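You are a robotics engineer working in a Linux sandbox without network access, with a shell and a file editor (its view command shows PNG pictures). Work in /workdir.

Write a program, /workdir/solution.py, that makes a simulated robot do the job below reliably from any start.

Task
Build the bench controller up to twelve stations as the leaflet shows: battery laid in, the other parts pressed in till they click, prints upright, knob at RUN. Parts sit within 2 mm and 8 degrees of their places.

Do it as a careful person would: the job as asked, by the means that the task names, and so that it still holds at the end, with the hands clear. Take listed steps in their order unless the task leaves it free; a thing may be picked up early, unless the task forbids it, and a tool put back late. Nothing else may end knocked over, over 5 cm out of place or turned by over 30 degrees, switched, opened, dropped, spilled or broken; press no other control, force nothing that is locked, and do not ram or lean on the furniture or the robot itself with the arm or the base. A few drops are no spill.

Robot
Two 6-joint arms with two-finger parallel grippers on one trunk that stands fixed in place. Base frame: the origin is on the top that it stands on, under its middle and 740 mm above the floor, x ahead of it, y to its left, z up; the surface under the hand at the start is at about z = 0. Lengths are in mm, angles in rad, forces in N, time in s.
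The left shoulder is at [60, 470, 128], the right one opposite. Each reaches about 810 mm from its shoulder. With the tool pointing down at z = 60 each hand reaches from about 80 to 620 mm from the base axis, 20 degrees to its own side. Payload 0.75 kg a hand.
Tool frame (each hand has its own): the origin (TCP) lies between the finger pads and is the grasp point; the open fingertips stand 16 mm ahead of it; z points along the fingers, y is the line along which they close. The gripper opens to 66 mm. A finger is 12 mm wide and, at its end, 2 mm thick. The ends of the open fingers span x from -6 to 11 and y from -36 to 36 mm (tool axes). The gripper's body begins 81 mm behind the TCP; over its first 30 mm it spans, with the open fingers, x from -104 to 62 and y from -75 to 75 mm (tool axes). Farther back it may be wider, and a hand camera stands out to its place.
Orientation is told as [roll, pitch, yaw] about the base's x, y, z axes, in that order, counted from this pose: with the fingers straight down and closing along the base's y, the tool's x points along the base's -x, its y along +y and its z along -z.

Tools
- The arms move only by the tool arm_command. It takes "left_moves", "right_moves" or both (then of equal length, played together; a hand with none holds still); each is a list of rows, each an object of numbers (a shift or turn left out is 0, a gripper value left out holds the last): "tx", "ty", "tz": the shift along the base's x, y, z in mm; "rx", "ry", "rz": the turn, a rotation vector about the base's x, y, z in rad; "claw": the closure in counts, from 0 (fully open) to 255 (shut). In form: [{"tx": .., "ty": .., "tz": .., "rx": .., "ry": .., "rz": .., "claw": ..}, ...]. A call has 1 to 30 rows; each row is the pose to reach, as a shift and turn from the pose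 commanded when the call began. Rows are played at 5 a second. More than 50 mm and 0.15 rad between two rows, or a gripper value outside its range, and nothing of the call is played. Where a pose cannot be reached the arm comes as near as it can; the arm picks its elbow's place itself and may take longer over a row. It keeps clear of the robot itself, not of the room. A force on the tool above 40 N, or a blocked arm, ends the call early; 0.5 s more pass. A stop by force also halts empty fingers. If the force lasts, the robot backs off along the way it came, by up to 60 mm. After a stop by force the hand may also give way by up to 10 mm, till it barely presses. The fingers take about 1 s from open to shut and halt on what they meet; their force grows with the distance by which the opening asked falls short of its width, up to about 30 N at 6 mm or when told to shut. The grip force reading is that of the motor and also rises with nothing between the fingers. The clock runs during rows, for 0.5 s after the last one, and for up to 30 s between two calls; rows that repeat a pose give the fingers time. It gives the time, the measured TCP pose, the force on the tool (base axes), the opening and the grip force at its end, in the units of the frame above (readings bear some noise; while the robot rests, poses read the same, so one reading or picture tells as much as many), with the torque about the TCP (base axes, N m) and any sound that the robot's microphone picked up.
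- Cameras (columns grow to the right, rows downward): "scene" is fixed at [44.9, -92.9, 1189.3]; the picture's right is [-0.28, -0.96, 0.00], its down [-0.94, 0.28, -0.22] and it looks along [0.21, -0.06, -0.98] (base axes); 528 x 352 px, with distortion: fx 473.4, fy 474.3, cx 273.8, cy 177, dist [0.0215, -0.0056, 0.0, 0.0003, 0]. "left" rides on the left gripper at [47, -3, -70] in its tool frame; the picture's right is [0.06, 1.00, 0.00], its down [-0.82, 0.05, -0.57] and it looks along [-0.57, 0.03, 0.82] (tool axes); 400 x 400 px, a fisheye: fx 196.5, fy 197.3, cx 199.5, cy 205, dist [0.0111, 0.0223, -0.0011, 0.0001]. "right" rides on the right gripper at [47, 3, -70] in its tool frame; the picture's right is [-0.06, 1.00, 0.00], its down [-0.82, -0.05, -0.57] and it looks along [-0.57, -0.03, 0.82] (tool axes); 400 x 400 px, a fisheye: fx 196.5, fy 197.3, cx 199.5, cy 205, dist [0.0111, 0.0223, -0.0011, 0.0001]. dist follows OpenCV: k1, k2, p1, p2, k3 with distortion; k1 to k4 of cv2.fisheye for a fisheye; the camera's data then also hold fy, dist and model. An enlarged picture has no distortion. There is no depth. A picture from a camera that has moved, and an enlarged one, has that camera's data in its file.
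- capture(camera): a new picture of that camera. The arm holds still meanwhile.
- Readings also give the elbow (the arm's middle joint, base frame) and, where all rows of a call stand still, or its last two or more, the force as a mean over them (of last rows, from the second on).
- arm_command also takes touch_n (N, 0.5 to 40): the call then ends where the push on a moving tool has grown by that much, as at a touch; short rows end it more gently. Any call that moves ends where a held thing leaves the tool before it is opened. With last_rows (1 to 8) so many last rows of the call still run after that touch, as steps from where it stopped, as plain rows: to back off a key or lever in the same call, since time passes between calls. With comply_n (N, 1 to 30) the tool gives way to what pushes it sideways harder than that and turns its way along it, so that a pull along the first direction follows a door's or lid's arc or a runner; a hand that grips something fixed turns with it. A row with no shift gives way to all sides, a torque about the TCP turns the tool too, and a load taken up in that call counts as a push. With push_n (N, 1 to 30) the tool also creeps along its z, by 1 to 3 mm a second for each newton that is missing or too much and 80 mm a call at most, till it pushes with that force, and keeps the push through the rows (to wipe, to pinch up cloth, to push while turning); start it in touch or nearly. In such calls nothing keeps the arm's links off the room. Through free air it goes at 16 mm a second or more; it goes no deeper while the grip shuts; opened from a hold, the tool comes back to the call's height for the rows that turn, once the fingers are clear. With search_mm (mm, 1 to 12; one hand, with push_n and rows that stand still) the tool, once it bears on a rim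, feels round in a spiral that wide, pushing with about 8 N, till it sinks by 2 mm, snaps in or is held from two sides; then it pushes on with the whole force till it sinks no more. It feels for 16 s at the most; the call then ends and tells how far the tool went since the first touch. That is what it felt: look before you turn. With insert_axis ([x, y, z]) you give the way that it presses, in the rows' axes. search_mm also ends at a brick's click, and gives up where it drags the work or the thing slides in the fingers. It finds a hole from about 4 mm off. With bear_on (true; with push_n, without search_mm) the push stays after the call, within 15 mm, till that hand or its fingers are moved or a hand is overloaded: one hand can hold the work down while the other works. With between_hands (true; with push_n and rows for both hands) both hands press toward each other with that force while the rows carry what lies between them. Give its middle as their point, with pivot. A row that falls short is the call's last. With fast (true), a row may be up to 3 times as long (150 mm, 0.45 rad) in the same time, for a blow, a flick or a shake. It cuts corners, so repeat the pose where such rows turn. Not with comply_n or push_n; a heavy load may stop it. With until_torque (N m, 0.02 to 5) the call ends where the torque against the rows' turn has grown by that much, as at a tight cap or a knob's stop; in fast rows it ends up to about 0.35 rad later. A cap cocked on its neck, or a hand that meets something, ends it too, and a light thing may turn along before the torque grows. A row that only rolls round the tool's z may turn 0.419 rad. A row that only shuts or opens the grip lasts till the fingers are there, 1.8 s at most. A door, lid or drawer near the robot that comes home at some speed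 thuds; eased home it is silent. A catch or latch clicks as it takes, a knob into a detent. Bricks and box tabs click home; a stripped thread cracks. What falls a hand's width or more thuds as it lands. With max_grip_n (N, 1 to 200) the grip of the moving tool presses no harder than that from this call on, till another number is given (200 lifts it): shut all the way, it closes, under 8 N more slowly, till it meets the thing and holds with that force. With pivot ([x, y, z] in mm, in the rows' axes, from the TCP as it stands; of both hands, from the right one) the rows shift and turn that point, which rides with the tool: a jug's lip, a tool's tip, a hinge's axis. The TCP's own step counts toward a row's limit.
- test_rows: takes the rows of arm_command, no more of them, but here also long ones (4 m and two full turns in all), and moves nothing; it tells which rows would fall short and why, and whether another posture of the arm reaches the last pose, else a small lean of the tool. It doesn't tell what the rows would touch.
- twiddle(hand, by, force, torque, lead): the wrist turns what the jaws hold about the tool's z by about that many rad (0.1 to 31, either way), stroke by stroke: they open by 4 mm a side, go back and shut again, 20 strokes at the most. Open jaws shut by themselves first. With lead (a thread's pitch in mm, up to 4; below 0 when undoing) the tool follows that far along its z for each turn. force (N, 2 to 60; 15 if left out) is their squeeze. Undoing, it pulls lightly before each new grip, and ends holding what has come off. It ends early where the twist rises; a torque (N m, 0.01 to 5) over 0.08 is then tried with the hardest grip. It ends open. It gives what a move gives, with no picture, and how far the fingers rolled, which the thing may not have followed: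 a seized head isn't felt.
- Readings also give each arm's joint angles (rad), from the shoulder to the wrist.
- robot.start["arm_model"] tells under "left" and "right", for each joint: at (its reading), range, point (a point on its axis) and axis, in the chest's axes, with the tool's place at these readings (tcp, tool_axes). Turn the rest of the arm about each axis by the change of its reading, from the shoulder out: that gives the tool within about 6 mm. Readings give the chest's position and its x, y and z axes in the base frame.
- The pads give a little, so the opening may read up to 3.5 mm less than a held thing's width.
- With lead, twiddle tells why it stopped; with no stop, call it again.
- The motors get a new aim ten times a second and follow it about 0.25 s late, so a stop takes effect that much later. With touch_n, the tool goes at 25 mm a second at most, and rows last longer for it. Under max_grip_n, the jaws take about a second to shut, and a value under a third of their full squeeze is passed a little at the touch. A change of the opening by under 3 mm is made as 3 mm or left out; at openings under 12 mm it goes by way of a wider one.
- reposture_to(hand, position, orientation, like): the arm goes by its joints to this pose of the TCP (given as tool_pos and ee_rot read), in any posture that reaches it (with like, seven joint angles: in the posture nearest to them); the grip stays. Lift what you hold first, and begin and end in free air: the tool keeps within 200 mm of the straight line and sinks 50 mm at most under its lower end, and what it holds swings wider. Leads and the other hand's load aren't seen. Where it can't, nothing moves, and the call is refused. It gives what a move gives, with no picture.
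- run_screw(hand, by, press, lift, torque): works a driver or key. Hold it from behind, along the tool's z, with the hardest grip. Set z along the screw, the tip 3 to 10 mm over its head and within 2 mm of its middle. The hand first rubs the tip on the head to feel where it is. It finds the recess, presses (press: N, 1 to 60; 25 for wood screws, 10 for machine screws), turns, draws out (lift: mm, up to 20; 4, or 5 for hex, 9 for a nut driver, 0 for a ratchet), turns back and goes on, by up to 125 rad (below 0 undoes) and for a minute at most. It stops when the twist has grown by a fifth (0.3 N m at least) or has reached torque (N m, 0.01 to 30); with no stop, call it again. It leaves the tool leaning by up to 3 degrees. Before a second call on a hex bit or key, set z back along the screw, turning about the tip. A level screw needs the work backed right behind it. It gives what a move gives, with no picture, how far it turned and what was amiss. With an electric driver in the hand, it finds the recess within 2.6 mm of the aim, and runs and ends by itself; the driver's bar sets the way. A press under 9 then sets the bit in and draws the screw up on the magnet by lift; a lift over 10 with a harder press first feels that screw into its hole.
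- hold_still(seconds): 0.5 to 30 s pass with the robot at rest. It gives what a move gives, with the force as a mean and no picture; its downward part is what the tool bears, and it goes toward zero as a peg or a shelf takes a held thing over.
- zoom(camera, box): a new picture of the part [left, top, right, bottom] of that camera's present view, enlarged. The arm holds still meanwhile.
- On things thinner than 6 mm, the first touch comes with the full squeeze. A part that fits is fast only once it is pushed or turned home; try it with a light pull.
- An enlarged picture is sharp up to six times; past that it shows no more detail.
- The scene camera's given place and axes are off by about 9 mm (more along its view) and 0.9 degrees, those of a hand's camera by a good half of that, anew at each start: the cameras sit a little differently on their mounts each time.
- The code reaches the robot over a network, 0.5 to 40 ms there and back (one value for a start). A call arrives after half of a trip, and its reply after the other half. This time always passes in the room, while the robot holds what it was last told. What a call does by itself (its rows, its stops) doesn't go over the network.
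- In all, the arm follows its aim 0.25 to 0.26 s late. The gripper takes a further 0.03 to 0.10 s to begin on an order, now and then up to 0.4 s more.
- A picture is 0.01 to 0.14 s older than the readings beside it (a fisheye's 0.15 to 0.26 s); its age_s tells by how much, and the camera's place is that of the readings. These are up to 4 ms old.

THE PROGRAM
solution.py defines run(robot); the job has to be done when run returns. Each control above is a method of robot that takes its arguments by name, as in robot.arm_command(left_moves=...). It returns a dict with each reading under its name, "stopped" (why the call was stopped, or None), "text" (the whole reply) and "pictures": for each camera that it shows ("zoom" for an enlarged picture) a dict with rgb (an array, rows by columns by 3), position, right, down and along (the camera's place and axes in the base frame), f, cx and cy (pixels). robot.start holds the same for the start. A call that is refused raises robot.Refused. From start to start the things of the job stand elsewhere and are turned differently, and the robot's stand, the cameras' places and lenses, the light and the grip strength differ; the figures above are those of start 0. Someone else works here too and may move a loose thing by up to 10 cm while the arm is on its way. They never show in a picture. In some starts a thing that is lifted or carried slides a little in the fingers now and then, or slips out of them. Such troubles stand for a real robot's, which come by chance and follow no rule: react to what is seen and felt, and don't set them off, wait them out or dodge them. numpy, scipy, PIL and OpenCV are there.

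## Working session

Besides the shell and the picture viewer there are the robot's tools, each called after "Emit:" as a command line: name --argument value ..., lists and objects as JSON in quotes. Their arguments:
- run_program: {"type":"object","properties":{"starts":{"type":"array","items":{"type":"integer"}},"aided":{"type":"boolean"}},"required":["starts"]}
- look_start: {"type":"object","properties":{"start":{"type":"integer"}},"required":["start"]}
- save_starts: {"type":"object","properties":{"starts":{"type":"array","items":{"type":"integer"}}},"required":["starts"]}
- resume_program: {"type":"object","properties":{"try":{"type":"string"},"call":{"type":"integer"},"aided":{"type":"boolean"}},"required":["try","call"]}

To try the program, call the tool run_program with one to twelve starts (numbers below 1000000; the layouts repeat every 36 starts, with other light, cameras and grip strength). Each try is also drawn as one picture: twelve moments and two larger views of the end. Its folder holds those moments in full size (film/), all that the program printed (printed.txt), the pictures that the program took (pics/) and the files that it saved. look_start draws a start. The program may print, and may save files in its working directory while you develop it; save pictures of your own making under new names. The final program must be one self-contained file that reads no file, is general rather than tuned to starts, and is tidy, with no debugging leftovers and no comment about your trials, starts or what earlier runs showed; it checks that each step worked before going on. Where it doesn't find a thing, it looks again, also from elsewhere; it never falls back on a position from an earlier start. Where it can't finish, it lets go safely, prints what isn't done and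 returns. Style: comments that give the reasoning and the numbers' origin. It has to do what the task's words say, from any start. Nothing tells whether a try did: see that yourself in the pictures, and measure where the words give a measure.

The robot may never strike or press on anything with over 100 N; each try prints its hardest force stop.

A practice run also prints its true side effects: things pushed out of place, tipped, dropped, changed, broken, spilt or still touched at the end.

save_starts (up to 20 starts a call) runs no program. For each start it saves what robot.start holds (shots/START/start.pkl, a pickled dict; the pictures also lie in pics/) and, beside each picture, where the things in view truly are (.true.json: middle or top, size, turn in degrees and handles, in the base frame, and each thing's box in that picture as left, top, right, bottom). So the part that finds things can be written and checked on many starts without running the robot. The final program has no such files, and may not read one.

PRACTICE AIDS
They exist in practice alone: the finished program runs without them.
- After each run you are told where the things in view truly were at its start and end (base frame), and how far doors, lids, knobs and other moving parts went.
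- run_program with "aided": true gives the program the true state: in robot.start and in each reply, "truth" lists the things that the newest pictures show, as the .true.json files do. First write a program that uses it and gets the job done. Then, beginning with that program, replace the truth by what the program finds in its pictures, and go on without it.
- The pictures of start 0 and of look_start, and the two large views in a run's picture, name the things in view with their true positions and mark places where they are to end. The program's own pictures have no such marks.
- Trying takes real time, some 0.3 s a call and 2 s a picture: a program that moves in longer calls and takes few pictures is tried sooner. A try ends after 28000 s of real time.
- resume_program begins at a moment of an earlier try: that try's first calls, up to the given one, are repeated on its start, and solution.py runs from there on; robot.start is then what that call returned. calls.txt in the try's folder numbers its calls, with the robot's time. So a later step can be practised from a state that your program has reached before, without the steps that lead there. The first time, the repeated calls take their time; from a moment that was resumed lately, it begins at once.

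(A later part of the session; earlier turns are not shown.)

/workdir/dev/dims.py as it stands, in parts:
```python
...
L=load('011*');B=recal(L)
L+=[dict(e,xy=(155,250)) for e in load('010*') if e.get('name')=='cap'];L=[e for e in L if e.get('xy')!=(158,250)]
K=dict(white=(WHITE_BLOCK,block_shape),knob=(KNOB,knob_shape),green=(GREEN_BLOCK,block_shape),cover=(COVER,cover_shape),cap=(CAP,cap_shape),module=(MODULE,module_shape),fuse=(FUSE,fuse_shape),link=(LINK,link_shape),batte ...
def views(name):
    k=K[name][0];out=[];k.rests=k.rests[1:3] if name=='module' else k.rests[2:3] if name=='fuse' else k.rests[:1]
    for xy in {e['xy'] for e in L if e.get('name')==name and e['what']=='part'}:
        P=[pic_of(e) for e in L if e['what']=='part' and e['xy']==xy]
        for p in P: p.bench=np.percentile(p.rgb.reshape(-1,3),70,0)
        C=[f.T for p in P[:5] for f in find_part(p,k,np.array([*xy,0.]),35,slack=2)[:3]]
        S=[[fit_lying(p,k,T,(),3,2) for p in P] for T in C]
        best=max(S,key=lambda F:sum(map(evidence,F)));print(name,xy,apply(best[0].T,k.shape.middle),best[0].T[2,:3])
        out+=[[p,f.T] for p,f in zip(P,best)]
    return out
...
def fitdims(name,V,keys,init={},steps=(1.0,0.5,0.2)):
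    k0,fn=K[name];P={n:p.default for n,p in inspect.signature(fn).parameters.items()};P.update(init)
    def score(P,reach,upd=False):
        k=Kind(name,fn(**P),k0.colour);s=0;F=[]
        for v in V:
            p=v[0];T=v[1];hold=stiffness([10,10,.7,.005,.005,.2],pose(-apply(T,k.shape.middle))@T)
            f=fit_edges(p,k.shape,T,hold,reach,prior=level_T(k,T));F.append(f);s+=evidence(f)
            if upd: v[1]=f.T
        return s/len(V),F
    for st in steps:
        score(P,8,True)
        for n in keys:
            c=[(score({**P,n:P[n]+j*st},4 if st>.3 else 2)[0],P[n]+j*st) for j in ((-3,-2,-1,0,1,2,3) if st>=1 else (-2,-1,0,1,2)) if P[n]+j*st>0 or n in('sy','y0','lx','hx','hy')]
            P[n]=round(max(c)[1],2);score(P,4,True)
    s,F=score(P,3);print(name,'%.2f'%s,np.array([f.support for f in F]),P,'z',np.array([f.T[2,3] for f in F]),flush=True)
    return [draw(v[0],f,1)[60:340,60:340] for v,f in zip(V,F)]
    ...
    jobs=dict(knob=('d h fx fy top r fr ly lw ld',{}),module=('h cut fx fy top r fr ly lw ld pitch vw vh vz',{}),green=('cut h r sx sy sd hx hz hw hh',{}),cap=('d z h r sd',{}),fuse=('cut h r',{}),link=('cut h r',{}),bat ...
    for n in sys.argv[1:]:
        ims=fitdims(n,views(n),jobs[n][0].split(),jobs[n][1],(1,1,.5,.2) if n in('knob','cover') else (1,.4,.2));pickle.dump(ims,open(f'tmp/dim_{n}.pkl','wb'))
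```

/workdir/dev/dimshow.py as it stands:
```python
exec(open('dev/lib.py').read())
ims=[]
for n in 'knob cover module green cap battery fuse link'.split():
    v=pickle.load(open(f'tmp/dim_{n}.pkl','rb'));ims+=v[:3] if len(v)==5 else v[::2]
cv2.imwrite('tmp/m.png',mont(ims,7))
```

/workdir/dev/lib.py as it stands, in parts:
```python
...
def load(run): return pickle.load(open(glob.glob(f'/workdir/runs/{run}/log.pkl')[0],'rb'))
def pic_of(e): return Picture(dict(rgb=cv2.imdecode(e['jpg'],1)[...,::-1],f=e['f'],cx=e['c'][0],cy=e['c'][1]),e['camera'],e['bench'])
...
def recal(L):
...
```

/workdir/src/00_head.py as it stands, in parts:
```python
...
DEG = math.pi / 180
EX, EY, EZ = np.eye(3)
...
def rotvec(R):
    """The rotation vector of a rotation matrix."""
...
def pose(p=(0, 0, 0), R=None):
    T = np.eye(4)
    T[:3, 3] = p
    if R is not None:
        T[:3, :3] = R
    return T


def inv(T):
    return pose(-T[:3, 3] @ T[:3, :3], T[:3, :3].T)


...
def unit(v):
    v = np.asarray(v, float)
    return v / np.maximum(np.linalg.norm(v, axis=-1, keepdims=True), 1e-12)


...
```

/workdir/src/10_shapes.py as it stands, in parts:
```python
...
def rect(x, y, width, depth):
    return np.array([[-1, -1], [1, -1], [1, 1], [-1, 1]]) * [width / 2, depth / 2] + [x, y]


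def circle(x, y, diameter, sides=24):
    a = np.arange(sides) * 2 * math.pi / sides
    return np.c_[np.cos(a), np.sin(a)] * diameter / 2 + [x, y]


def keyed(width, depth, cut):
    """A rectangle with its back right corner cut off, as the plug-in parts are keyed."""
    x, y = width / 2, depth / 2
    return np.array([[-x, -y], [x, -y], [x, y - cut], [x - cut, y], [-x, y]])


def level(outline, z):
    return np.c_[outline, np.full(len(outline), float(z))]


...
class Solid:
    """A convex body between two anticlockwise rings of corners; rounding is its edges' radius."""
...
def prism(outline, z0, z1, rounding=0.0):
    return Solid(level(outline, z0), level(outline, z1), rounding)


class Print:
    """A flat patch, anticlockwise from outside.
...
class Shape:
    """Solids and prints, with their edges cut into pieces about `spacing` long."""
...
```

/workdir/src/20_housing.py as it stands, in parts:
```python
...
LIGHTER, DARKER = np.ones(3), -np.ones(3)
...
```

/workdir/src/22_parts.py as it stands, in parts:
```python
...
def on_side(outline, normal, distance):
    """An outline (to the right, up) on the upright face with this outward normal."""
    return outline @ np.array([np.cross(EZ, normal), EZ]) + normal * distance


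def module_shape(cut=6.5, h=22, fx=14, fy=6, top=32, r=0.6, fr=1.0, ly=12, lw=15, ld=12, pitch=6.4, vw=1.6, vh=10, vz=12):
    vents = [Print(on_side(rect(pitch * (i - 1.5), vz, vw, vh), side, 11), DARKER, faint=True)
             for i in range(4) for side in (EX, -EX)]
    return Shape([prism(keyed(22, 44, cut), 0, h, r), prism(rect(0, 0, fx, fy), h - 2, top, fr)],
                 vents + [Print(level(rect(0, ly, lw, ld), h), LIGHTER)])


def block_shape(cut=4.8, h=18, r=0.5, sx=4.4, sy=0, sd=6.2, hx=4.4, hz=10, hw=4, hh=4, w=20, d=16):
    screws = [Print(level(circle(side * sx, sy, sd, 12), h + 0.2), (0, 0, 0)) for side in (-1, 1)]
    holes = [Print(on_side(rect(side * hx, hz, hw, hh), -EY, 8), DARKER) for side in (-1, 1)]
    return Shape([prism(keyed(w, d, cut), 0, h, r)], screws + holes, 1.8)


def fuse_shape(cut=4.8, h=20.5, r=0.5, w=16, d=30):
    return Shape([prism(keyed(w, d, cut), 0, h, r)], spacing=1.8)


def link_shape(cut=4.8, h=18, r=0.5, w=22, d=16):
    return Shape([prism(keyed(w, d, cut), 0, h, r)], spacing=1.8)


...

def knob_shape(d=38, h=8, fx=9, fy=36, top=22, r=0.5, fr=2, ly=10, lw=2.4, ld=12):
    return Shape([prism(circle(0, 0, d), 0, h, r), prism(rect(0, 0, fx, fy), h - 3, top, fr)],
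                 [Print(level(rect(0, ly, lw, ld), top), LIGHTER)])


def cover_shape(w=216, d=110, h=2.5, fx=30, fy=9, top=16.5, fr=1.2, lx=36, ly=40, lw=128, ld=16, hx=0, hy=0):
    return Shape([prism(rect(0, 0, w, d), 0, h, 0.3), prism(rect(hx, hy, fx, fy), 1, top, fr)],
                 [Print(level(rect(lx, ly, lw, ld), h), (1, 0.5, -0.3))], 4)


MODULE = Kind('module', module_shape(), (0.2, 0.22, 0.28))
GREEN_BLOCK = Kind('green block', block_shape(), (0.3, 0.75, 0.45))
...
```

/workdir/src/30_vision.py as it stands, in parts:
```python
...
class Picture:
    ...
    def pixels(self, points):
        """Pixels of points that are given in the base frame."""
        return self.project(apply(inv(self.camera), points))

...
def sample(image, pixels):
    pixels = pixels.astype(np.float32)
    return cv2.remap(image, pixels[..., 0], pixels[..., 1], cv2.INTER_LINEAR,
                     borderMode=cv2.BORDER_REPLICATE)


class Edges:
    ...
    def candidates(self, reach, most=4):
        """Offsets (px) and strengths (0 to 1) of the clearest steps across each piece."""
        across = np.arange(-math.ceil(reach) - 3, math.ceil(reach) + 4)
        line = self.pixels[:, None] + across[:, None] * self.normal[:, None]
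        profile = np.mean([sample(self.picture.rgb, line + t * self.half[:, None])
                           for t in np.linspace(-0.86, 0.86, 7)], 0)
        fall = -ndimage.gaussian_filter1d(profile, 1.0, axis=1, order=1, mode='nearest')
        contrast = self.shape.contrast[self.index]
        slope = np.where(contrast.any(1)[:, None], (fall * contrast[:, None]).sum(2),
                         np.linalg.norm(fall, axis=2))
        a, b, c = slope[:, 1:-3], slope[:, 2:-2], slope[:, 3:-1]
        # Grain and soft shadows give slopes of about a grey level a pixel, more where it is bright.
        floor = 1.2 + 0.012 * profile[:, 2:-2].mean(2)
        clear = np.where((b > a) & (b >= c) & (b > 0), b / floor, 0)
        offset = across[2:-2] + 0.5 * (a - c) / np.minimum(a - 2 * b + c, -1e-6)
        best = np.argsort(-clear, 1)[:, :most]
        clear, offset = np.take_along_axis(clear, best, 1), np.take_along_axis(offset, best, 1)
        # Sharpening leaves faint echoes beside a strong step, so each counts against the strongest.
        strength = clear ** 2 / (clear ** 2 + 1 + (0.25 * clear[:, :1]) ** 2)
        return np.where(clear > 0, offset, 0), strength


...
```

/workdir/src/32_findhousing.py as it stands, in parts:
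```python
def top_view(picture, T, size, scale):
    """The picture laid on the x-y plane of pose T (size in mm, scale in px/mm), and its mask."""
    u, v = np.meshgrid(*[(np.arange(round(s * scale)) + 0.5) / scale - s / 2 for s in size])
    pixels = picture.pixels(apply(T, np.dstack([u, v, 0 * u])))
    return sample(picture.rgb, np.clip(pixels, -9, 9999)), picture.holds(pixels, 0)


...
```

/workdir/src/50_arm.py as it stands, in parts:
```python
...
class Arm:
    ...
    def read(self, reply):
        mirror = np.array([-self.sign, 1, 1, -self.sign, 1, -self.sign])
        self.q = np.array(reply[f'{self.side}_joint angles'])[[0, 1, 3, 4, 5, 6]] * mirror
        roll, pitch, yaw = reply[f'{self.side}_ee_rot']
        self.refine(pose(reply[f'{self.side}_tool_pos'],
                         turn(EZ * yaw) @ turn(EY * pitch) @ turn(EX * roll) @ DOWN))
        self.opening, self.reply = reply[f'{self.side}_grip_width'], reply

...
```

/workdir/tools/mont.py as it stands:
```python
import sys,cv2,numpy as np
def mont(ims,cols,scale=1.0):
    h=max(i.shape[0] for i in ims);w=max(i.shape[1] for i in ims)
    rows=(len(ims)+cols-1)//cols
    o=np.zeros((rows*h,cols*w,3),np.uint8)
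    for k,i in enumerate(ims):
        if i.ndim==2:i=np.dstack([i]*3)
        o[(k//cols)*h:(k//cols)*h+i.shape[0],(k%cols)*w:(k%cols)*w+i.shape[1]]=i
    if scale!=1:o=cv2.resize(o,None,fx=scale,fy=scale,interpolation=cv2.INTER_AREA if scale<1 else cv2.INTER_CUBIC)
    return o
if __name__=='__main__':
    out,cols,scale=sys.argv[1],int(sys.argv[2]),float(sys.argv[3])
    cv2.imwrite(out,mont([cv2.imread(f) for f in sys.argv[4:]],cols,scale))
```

View /workdir/tmp/m.png

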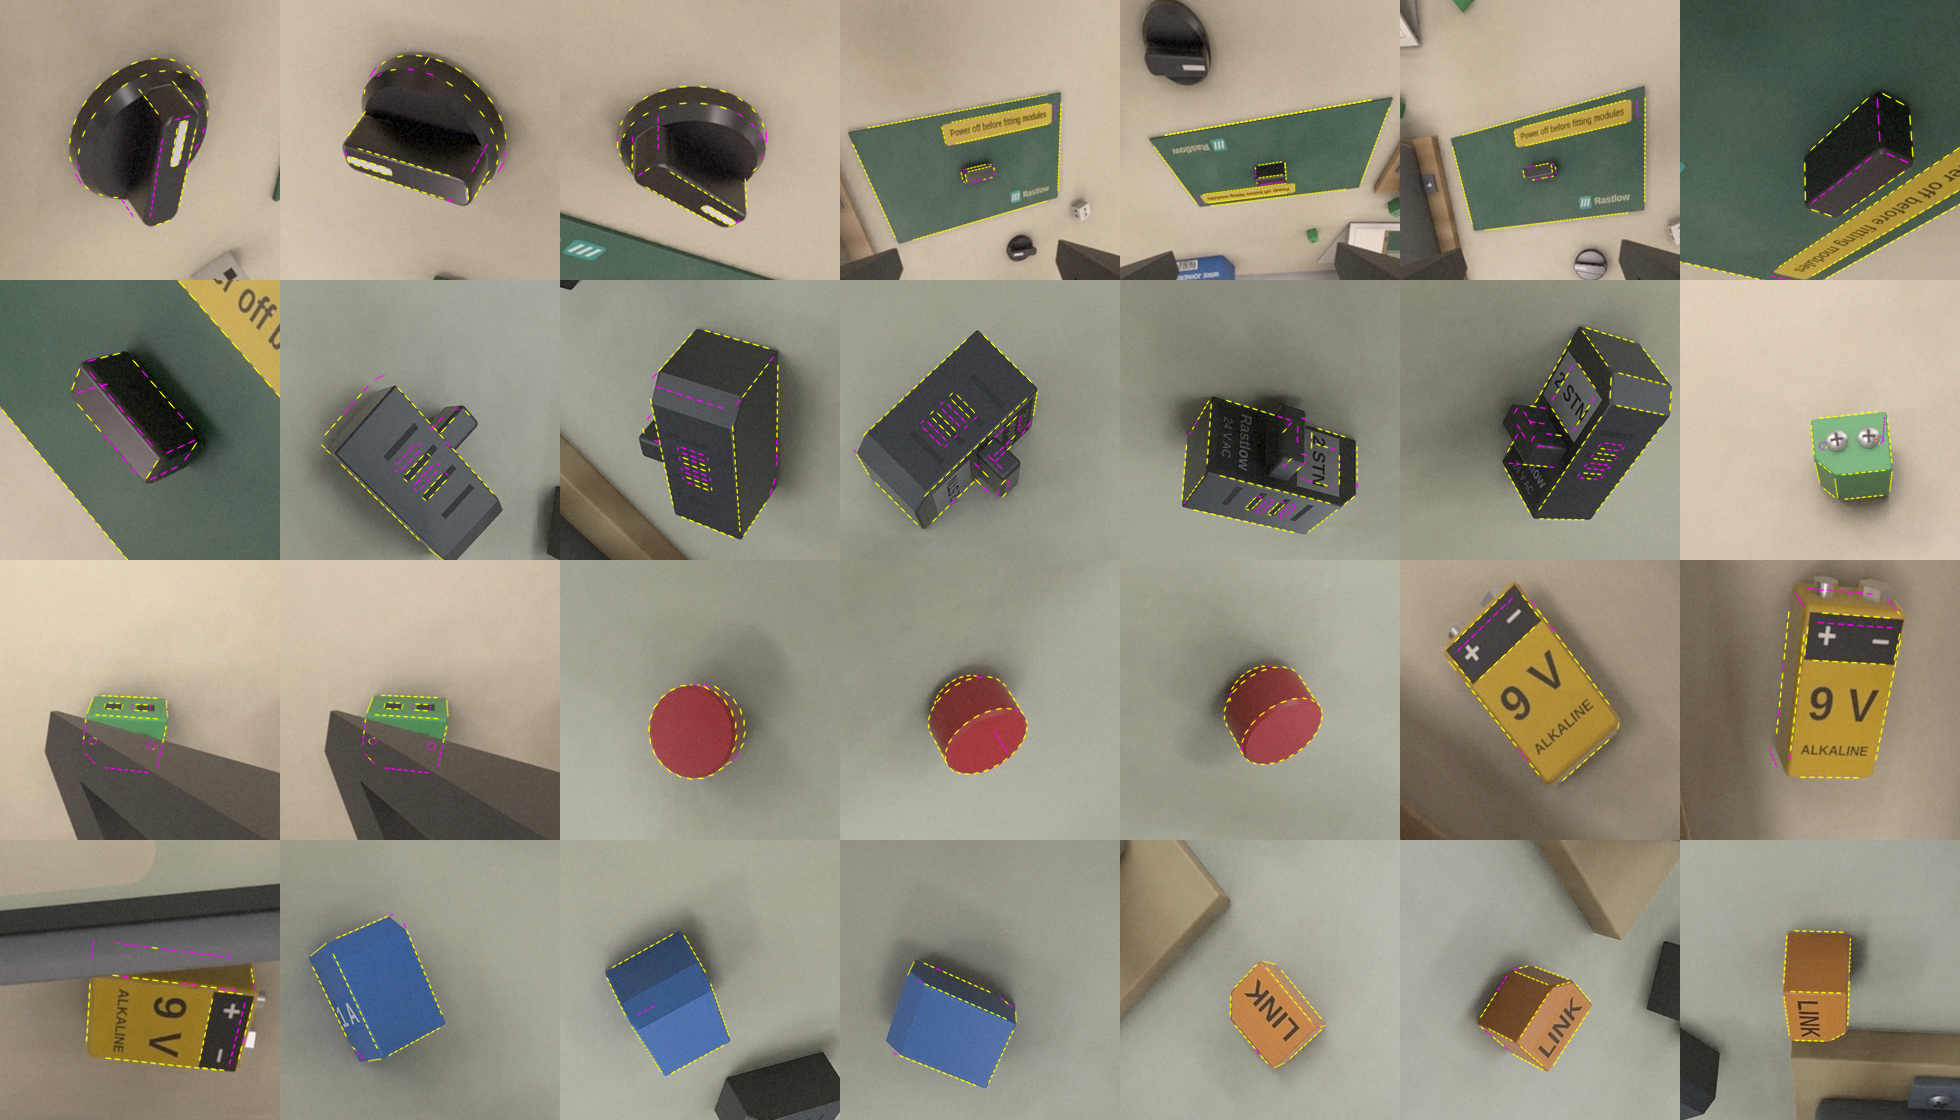

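```bash
cd /workdir && python - <<'EOF'
s=open('src/30_vision.py').read()
a=s.index("        across = np.arange(-math.ceil(reach) - 3");b=s.index("        best = np.argsort(-clear")
s=s[:a]+'''        across = np.arange(-math.ceil(reach) - 8, math.ceil(reach) + 9)
        line = self.pixels[:, None] + across[:, None] * self.normal[:, None]
        profile = np.mean([sample(self.picture.rgb, line + t * self.half[:, None])
                           for t in np.linspace(-0.86, 0.86, 7)], 0)
        # Taking off the broad slope leaves sharp steps and drops soft shadows.
        broad, narrow = (ndimage.gaussian_filter1d(profile, width, axis=1, order=1, mode='nearest')
                         for width in (4.0, 1.0))
        fall, contrast = broad - narrow, self.shape.contrast[self.index]
        slope = np.where(contrast.any(1)[:, None], (fall * contrast[:, None]).sum(2),
                         -(fall * unit(narrow)).sum(2))
        a, b, c = slope[:, 6:-8], slope[:, 7:-7], slope[:, 8:-6]
        floor = 0.8 + 0.006 * profile[:, 7:-7].mean(2)  # what grain gives, in grey levels a pixel
        clear = np.where((b > a) & (b >= c) & (b > 0), b / floor, 0)
        offset = across[7:-7] + 0.5 * (a - c) / np.minimum(a - 2 * b + c, -1e-6)
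'''+s[b:]
s=s.replace('''(fall * contrast[:, None]).sum(2),
                         -(fall * unit(narrow)).sum(2))''','''(fall * contrast[:, None]).sum(2),
                         np.linalg.norm(fall, axis=2))''')
s=s.replace("fall, contrast = broad - narrow, self","fall, contrast = -narrow, self")
s=s.replace("        clear = np.where((b > a) & (b >= c) & (b > 0), b / floor, 0)\n","        sharp = b - np.maximum((broad * unit(narrow)).sum(2), 0)[:, 7:-7]\n        clear = np.where((b > a) & (b >= c) & (sharp > 0), sharp / floor, 0)\n")
open('src/30_vision.py','w').write(s)
s=open('src/22_parts.py').read()
s=s.replace("cut=6.5, h=22, fx=14, fy=6, top=32, r=0.6, fr=1.0, ly=12, lw=15, ld=12","cut=5, h=22, fx=12, fy=6, top=32, r=0.4, fr=1.2, ly=10, lw=16, ld=12").replace("cut=4.8, h=18, r=0.5, sx=4.4, sy=0, sd=6.2, hx=4.4, hz=10, hw=4, hh=4","cut=5, h=19, r=0.4, sx=4, sy=-1, sd=5.4, hx=4.2, hz=10.5, hw=4, hh=5.4").replace("cut=4.8, h=20.5, r=0.5","cut=5, h=21, r=0.4").replace("cut=4.8, h=18, r=0.5, w=22","cut=5, h=18, r=0.4, w=22").replace("d=38, h=8, fx=9, fy=36, top=22, r=0.5, fr=2, ly=10, lw=2.4, ld=12","d=40, h=7, fx=10, fy=36, top=21, r=0.5, fr=2, ly=10.5, lw=2.6, ld=13").replace("w=216, d=110, h=2.5, fx=30, fy=9, top=16.5, fr=1.2, lx=36, ly=40, lw=128, ld=16","w=216, d=110, h=2.5, fx=32, fy=11, top=18, fr=1.2, lx=37, ly=39, lw=126, ld=17.6")
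open('src/22_parts.py','w').write(s)
EOF
sed -i "s/k.rests\[2:3\] if name=='fuse'/k.rests[1:3] if name=='fuse'/" dev/dims.py
cat > dev/t.py <<'EOF'
__name__='x';exec(open('dev/dims.py').read())
ims=[]
def face(V,o,ex_,ey,size,n=2):
    F=pose(o,np.c_[ex_,ey,np.cross(ex_,ey)]);sc=300/size
    for p,T in sorted(V,key=lambda v:-unit((inv(v[1]@F)@v[0].camera)[:3,3])[2])[:n]:
        im=top_view(p,T@F,(size,size),sc)[0][::-1,:,::-1];im=(255*(im/255)**.6).astype(np.uint8).copy()
        for i in range(-30,31):
            for j in range(-30,31):
                if i%2==0==j%2: cv2.circle(im,(int(150+i*sc),int(150-j*sc)),1 if i%10==0==j%10 else 0,(0,0,255),-1)
        ims.append(im)
V=views('module');face(V,(11,0,10),EY,EZ,50);face(V,(0,0,22),EX,EY,50);face(V,(0,0,32),EX,EY,50,1);face(V,(6,0,20),EY,EZ,50,1)
V=views('white');face(V,(0,0,19),EX,EY,25);face(V,(0,-8,10),EX,EZ,25,1)
V=views('fuse');face(V,(0,0,21),EX,EY,37.5,1);face(V,(8,0,10),EY,EZ,37.5,1)
V=views('link');face(V,(0,0,18),EX,EY,25,1)
V=views('battery');face(V,(0,0,17),EX,EY,60,2)
V=views('knob');face(V,(0,0,21),EX,EY,50,1);face(V,(0,0,7),EX,EY,50,1)
V=views('cover');face(V[5:],(0,0,18),EX,EY,50,2)
cv2.imwrite('tmp/m.png',mont(ims,6))
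EOF
python dev/t.py
```

```text
module (371, 93) [370.47  93.74  12.59] [1.   0.05 0.01]
module (429, 219) [427.78 220.46  11.71] [ 1.  0. -0.]
white (359, -596) [ 363.71 -596.17    9.52] [-0.01  0.01  1.  ]
fuse (584, 285) [583.06 287.55   8.26] [ 1.    0.01 -0.02]
link (244, 51) [243.7   51.98   7.82] [-0.01 -0.    1.  ]
battery (522, -191) [ 523.51 -190.78    8.72] [0.01 0.   1.  ]
knob (325, -500) [ 322.07 -501.29   10.45] [-0.02  0.    1.  ]
cover (432, -450) [ 429.33 -449.1     7.61] [-0.01  0.02  1.  ]
```

View /workdir/tmp/m.png

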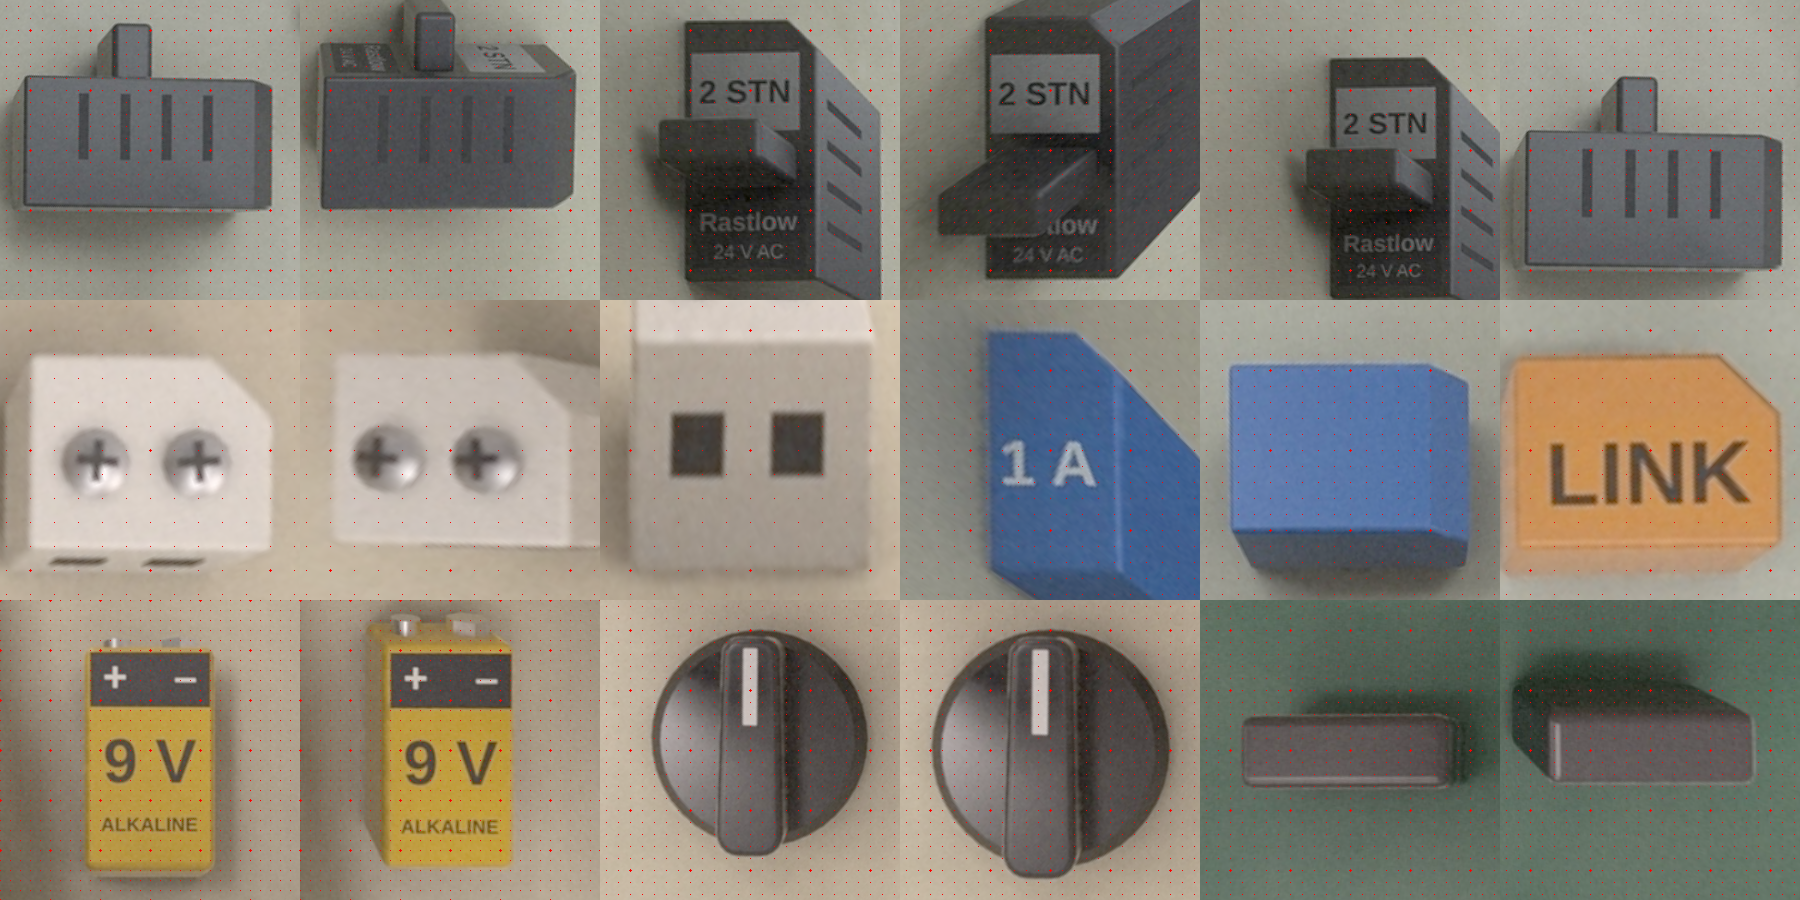

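```bash
cd /workdir && python - <<'EOF'
s=open('src/22_parts.py').read()
a=s.index("def module_shape");b=s.index("MODULE = Kind")
s=s[:a]+'''def module_shape(cut=5, h=22, fx=16, fy=6.4, f0=-2.2, top=32, r=0.4, fr=1.0, ly=9.8, lw=18.2, ld=13.2, v0=-1.7, pitch=6.9, vw=1.7, vh=11, vz=13.3):
    vents = [Print(on_side(rect(side[0] * (v0 + pitch * (i - 1.5)), vz, vw, vh), side, 11), DARKER, faint=True)
             for i in range(4) for side in (EX, -EX)]
    return Shape([prism(keyed(22, 44, cut), 0, h, r), prism(rect(0, f0, fx, fy), h - 2, top, fr)],
                 vents + [Print(level(rect(0, ly, lw, ld), h), LIGHTER)])


def block_shape(cut=5, h=19, r=0.4, sx=4.2, sy=-1, sz=1.2, sl=3.4, sw=0.9, hx=4.2, hz=10.5, hw=4.4, hh=5.2):
    screws = [Print(level(rect(side * sx, sy, *size), h + sz), DARKER) for side in (-1, 1) for size in ((sl, sw), (sw, sl))]
    holes = [Print(on_side(rect(side * hx, hz, hw, hh), -EY, 8), DARKER) for side in (-1, 1)]
    return Shape([prism(keyed(20, 16, cut), 0, h, r)], screws + holes, 1.8)


def fuse_shape(cut=5, h=21, r=0.4, x=-3.6, y=-1.5):
    return Shape([prism(keyed(16, 30, cut), 0, h, r)], [Print(level(rect(x, y, 1.2, 5.7), h), LIGHTER)], 1.8)


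def link_shape(cut=5, h=18, r=0.4, x0=0, y=-1.8):
    return Shape([prism(keyed(22, 16, cut), 0, h, r)], [Print(level(rect(x + x0, y, 1.1, 5.1), h), DARKER) for x in (-7.7, -3.3, 3.9)], 1.8)


def battery_shape(w=26, y0=-24, y1=20.3, h=17, r=1.5, by=14, bw=24, bd=10.8):
    return Shape([prism(rect(0, (y0 + y1) / 2, w, y1 - y0), 0, h, r)],
                 [Print(level(rect(0, by, bw, bd), h), (-1, -1, 0))])


def cap_shape(d=24, z=5, h=17, r=0.5, sd=18):
    return Shape([prism(circle(0, 0, d), z, h, r), prism(circle(0, 0, sd), 0, z + 1)])


def knob_shape(d=40, d2=38, h=7, fx=11, fy=36.5, top=21, r=0.2, fr=2, ly=10.6, lw=2.5, ld=12.8):
    return Shape([Solid(level(circle(0, 0, d), 0), level(circle(0, 0, d2), h), r), prism(rect(0, 0, fx, fy), h - 3, top, fr)],
                 [Print(level(rect(0, ly, lw, ld), top), LIGHTER)])


def cover_shape(w=216, d=110, h=2.5, fx=34, fy=12, top=18, fr=1.2, lx=37, ly=39, lw=126, ld=17.6, hx=0, hy=0):
    return Shape([prism(rect(0, 0, w, d), 0, h, 0.3), prism(rect(hx, hy, fx, fy), 1, top, fr)],
                 [Print(level(rect(lx, ly, lw, ld), h), (1, 0.5, -0.3))], 4)


'''+s[b:]
open('src/22_parts.py','w').write(s)
s=open('dev/dims.py').read()
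a=s.index("    jobs=");b=s.index("    for n in sys.argv")
s=s[:a]+"    jobs=dict(knob='d d2 h fx fy top fr ly lw ld',module='h cut fx fy f0 top r fr ly lw ld v0 pitch vw vh vz',white='cut h r sx sy sz sl sw hx hz hw hh',green='cut h r sx sy sz sl sw hx hz hw hh',cap='d z h r sd',fuse='cut h r x y',link='cut h r x0 y',battery='w y1 h r by bw bd',cover='w d h fx fy top hx hy fr lx ly lw ld')\n"+s[b:]
s=s.replace("jobs[n][0].split(),jobs[n][1],(1,1,.5,.2) if n in('knob','cover') else (1,.4,.2)","jobs[n].split(),{},(.5,.5,.2) if n in('knob','cover') else (.3,.15)").replace("n in('sy','y0','lx','hx','hy')","n in('sy','y0','lx','hx','hy','f0','v0','x','y','x0')")
s=s.replace("L=[e for e in L if e.get('xy')!=(158,250)]","L+=[dict(e,xy=(223,-352)) for e in load('010*') if e.get('name')=='green'];L=[e for e in L if e.get('xy') not in((158,250),(218,-355))]")
open('dev/dims.py','w').write(s)
EOF
export OMP_NUM_THREADS=1; (python dev/dims.py knob cover fuse link > tmp/o1 2>&1 &  python dev/dims.py module green white cap battery > tmp/o2 2>&1; wait); cat tmp/o1 tmp/o2 | grep '{' | sed "s/'//g"; python dev/dimshow.py
```

```text
knob 42.50 [0.62 0.67 0.73 0.72 0.64] {d: 41.6, d2: 36.2, h: 8.0, fx: 10.3, fy: 35.5, top: 20.0, r: 0.2, fr: 1.5, ly: 10.6, lw: 2.5, ld: 13.4} z [ 0.12 -0.61 -0.48  2.94 -0.09]
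cover 215.14 [0.81 0.88 0.87 0.9  0.84 0.81 0.79 0.74 0.71 0.81] {w: 216.7, d: 110.5, h: 0.3, fx: 33.2, fy: 11.5, top: 17.5, fr: 0.7, lx: 37.2, ly: 39.0, lw: 126.0, ld: 17.6, hx: 0.0, hy: 0.2} z [-0.55 -0.66  0.87  0.22 -0.37  0.1   1.78 -0.3  -0.06  1.29]
fuse 39.42 [0.73 0.82 0.8  0.88 0.83] {cut: 5.0, h: 21.0, r: 0.25, x: -4.35, y: -1.65} z [8.08 8.29 7.71 7.51 7.73]
link 30.69 [0.81 0.76 0.81 0.73 0.75] {cut: 5.0, h: 18.75, r: 0.55, x0: 0.15, y: -1.95} z [-0.56 -0.31 -0.88 -0.67 -1.72]
module 96.39 [0.8  0.73 0.71 0.81 0.72 0.82 0.76 0.85 0.7  0.73] {cut: 5.15, h: 21.85, fx: 15.4, fy: 5.95, f0: -2.8, top: 31.7, r: 0.4, fr: 0.25, ly: 9.35, lw: 19.1, ld: 13.05, v0: -1.55, pitch: 7.05, vw: 1.7, vh: 11.45, vz: 13.3} z [11.78 11.71 11.62 11.83 11.55 11.9  12.32 12.52 11.87 11.38]
green 27.40 [0.64 0.77 0.68 0.74 0.72] {cut: 5.0, h: 18.85, r: 0.1, sx: 4.65, sy: -1.0, sz: 1.8, sl: 3.4, sw: 0.9, hx: 3.75, hz: 10.35, hw: 4.55, hh: 5.2} z [-1.4   0.21 -1.3  -1.18 -1.32]
white 25.73 [0.72 0.81 0.7  0.68 0.61] {cut: 5.0, h: 19.0, r: 0.1, sx: 4.5, sy: -1.0, sz: 1.8, sl: 3.4, sw: 0.9, hx: 4.05, hz: 10.8, hw: 4.55, hh: 5.05} z [-0.7  -1.26 -0.11 -1.41 -1.3 ]
cap 26.04 [0.67 0.75 0.79 0.75 0.73] {d: 24.3, z: 5.0, h: 16.55, r: 0.05, sd: 17.1} z [-1.68 -1.1  -0.4  -1.67  0.38]
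battery 35.27 [0.79 0.64 0.62 0.72 0.7 ] {w: 26.0, y0: -24, y1: 19.85, h: 16.7, r: 1.8, by: 13.85, bw: 23.85, bd: 10.95} z [ 1.19 -0.43  0.9   1.15  0.45]
```

View /workdir/tmp/m.png

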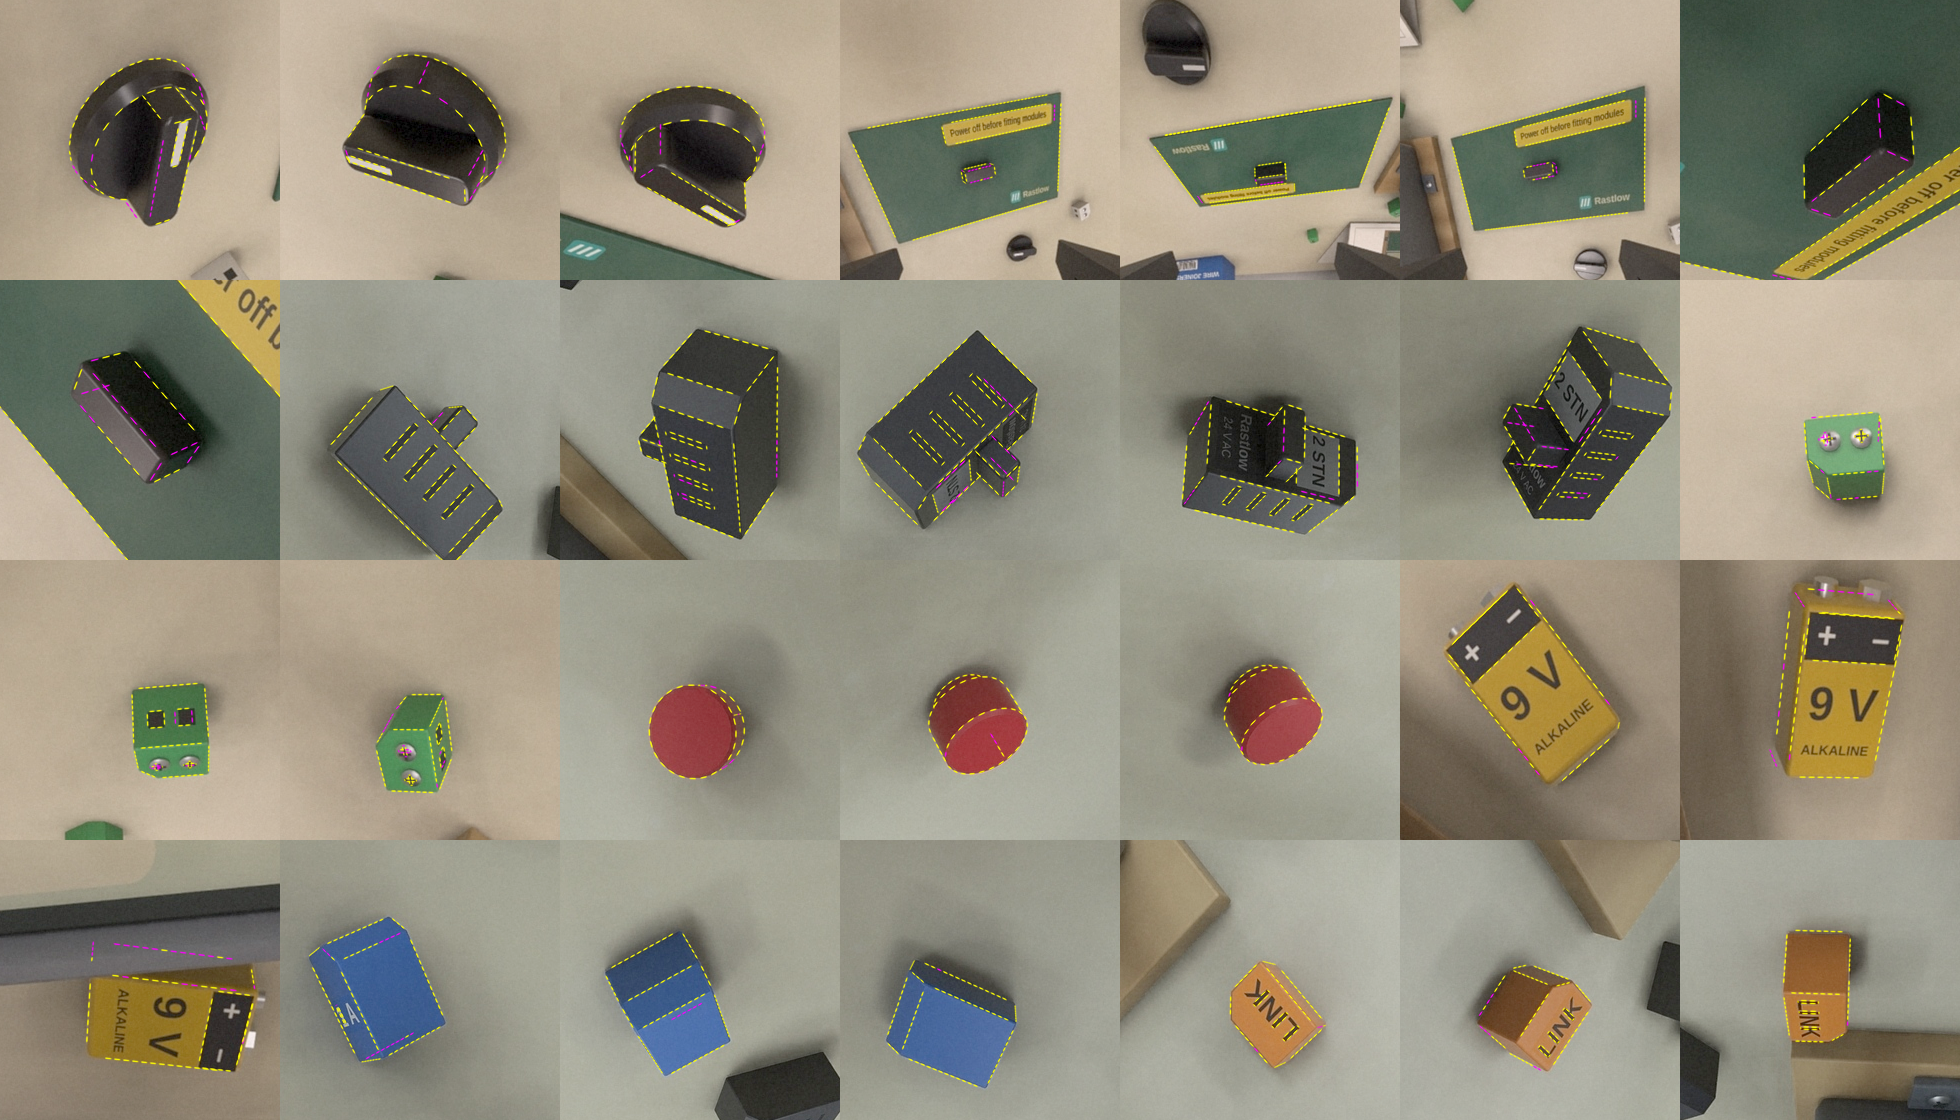

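```bash
cd /workdir && python - <<'EOF'
s=open('src/22_parts.py').read()
s=s.replace("fx=16, fy=6.4, f0=-2.2, top=32, r=0.4, fr=1.0, ly=9.8, lw=18.2, ld=13.2, v0=-1.7, pitch=6.9, vw=1.7, vh=11,","fx=15.6, fy=6, f0=-2.7, top=32, r=0.4, fr=0.7, ly=9.4, lw=19, ld=13, v0=-1.55, pitch=7.05, vw=1.7, vh=11.4,").replace("r=0.4, sx=4.2, sy=-1, sz=1.2, sl=3.4, sw=0.9, hx=4.2","r=0.3, sx=4.4, sy=-1, sz=1.6, sl=3.4, sw=0.9, hx=4.1").replace("x=-3.6, y=-1.5","x=-4.3, y=-1.6").replace("cut=5, h=18, r=0.4, x0=0, y=-1.8","cut=5, h=18.3, r=0.4, x0=0.1, y=-1.9").replace("r=0.5, sd=18","r=0.3, sd=17.6").replace("d=40, d2=38, h=7, fx=11, fy=36.5, top=21, r=0.2, fr=2, ly=10.6, lw=2.5, ld=12.8","d=40.6, d2=37.4, h=8, fx=10.3, fy=35.6, top=20.3, r=0.2, fr=1.6, ly=10.6, lw=2.5, ld=13.2").replace("h=2.5, fx=34, fy=12, top=18, fr=1.2","h=2, fx=33.5, fy=12, top=17.5, fr=1.0").replace("y1=20.3","y1=20")
open('src/22_parts.py','w').write(s)
EOF
cat >> dev/lib.py <<'EOF'
def grid_view(p,F,size,px=300,g=2,G=10,text=None):
    sc=px/size;im,m=top_view(p,F,(size,size),sc);im=(255*((im*m[...,None])[::-1,:,::-1]/255)**.55).astype(np.uint8).copy();n=int(size/2/g)
    for i in range(-n,n+1):
        for j in range(-n,n+1): cv2.circle(im,(int(px/2+i*g*sc),int(px/2-j*g*sc)),1 if i*g%G==0==j*g%G else 0,(0,0,255),-1)
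    if text: cv2.putText(im,text,(3,14),0,0.45,(0,255,255),1)
    return im
EOF
cat > dev/t.py <<'EOF'
exec(open('dev/lib.py').read())
L=load('011*');b=recal(L);H=b.housing;ims=[]
pickle.dump((L,H),open('tmp/r11.pkl','wb'))
print(b.calibration.x[:36].reshape(2,18)*([1e3]*6+[1]*3+[1e3]*3+[1]*3+[1e3]*3),H[:3,3],rotvec(H)/DEG)
seen={}
for e in L:
    if e['what']=='hclose' and e['uv'][0]>-100 and seen.get(e['uv'],0)<2:
        seen[e['uv']]=seen.get(e['uv'],0)+1
        ims.append(grid_view(pic_of(e),H@pose([*e['uv'],80]),50,text=str(e['uv'])+str((inv(H)@e['camera'])[:3,3].round())))
for e in [e for e in L if e.get('name')=='pole'][:2]: ims.append(grid_view(pic_of(e),pose([0,0,0]),300,g=10,G=50,text=str(e['camera'][:3,3].round())))
for e in [e for e in L if e.get('name')=='leaflet'][:4]: ims.append(grid_view(pic_of(e),H@pose([0,200,0]),750,g=50,G=100,text=str((inv(H)@e['camera'])[:3,3].round())))
for e in [e for e in L if e.get('name')=='base'][:1]: ims.append(grid_view(pic_of(e),pose([60,-470,0]),300,g=10,G=50,text=str(e['camera'][:3,3].round())))
for e in [e for e in L if e.get('name')=='cover'][:1]: ims.append(grid_view(pic_of(e),H@pose([150,0,0]),300,g=10,G=50,text=str((inv(H)@e['camera'])[:3,3].round())))
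cv2.imwrite('tmp/m.png',mont(ims,6))
EOF
python dev/t.py
```

```text
[[ 16.37  -6.7    4.38 -36.37  41.95  -3.32   3.41  -1.93  -3.61   8.73  -0.43  -1.69   6.41   1.99  -0.45  -3.48   2.71   0.11]
 [ 21.2    7.64  -8.13 -36.28 -42.52 -35.13   4.81  -1.01   4.58   0.11   0.84  -2.55  -6.9   -1.25  -0.57  -3.96  -4.74   0.15]] [ 355.59 -148.88    0.03] [  0.01   0.03 -89.57]
```

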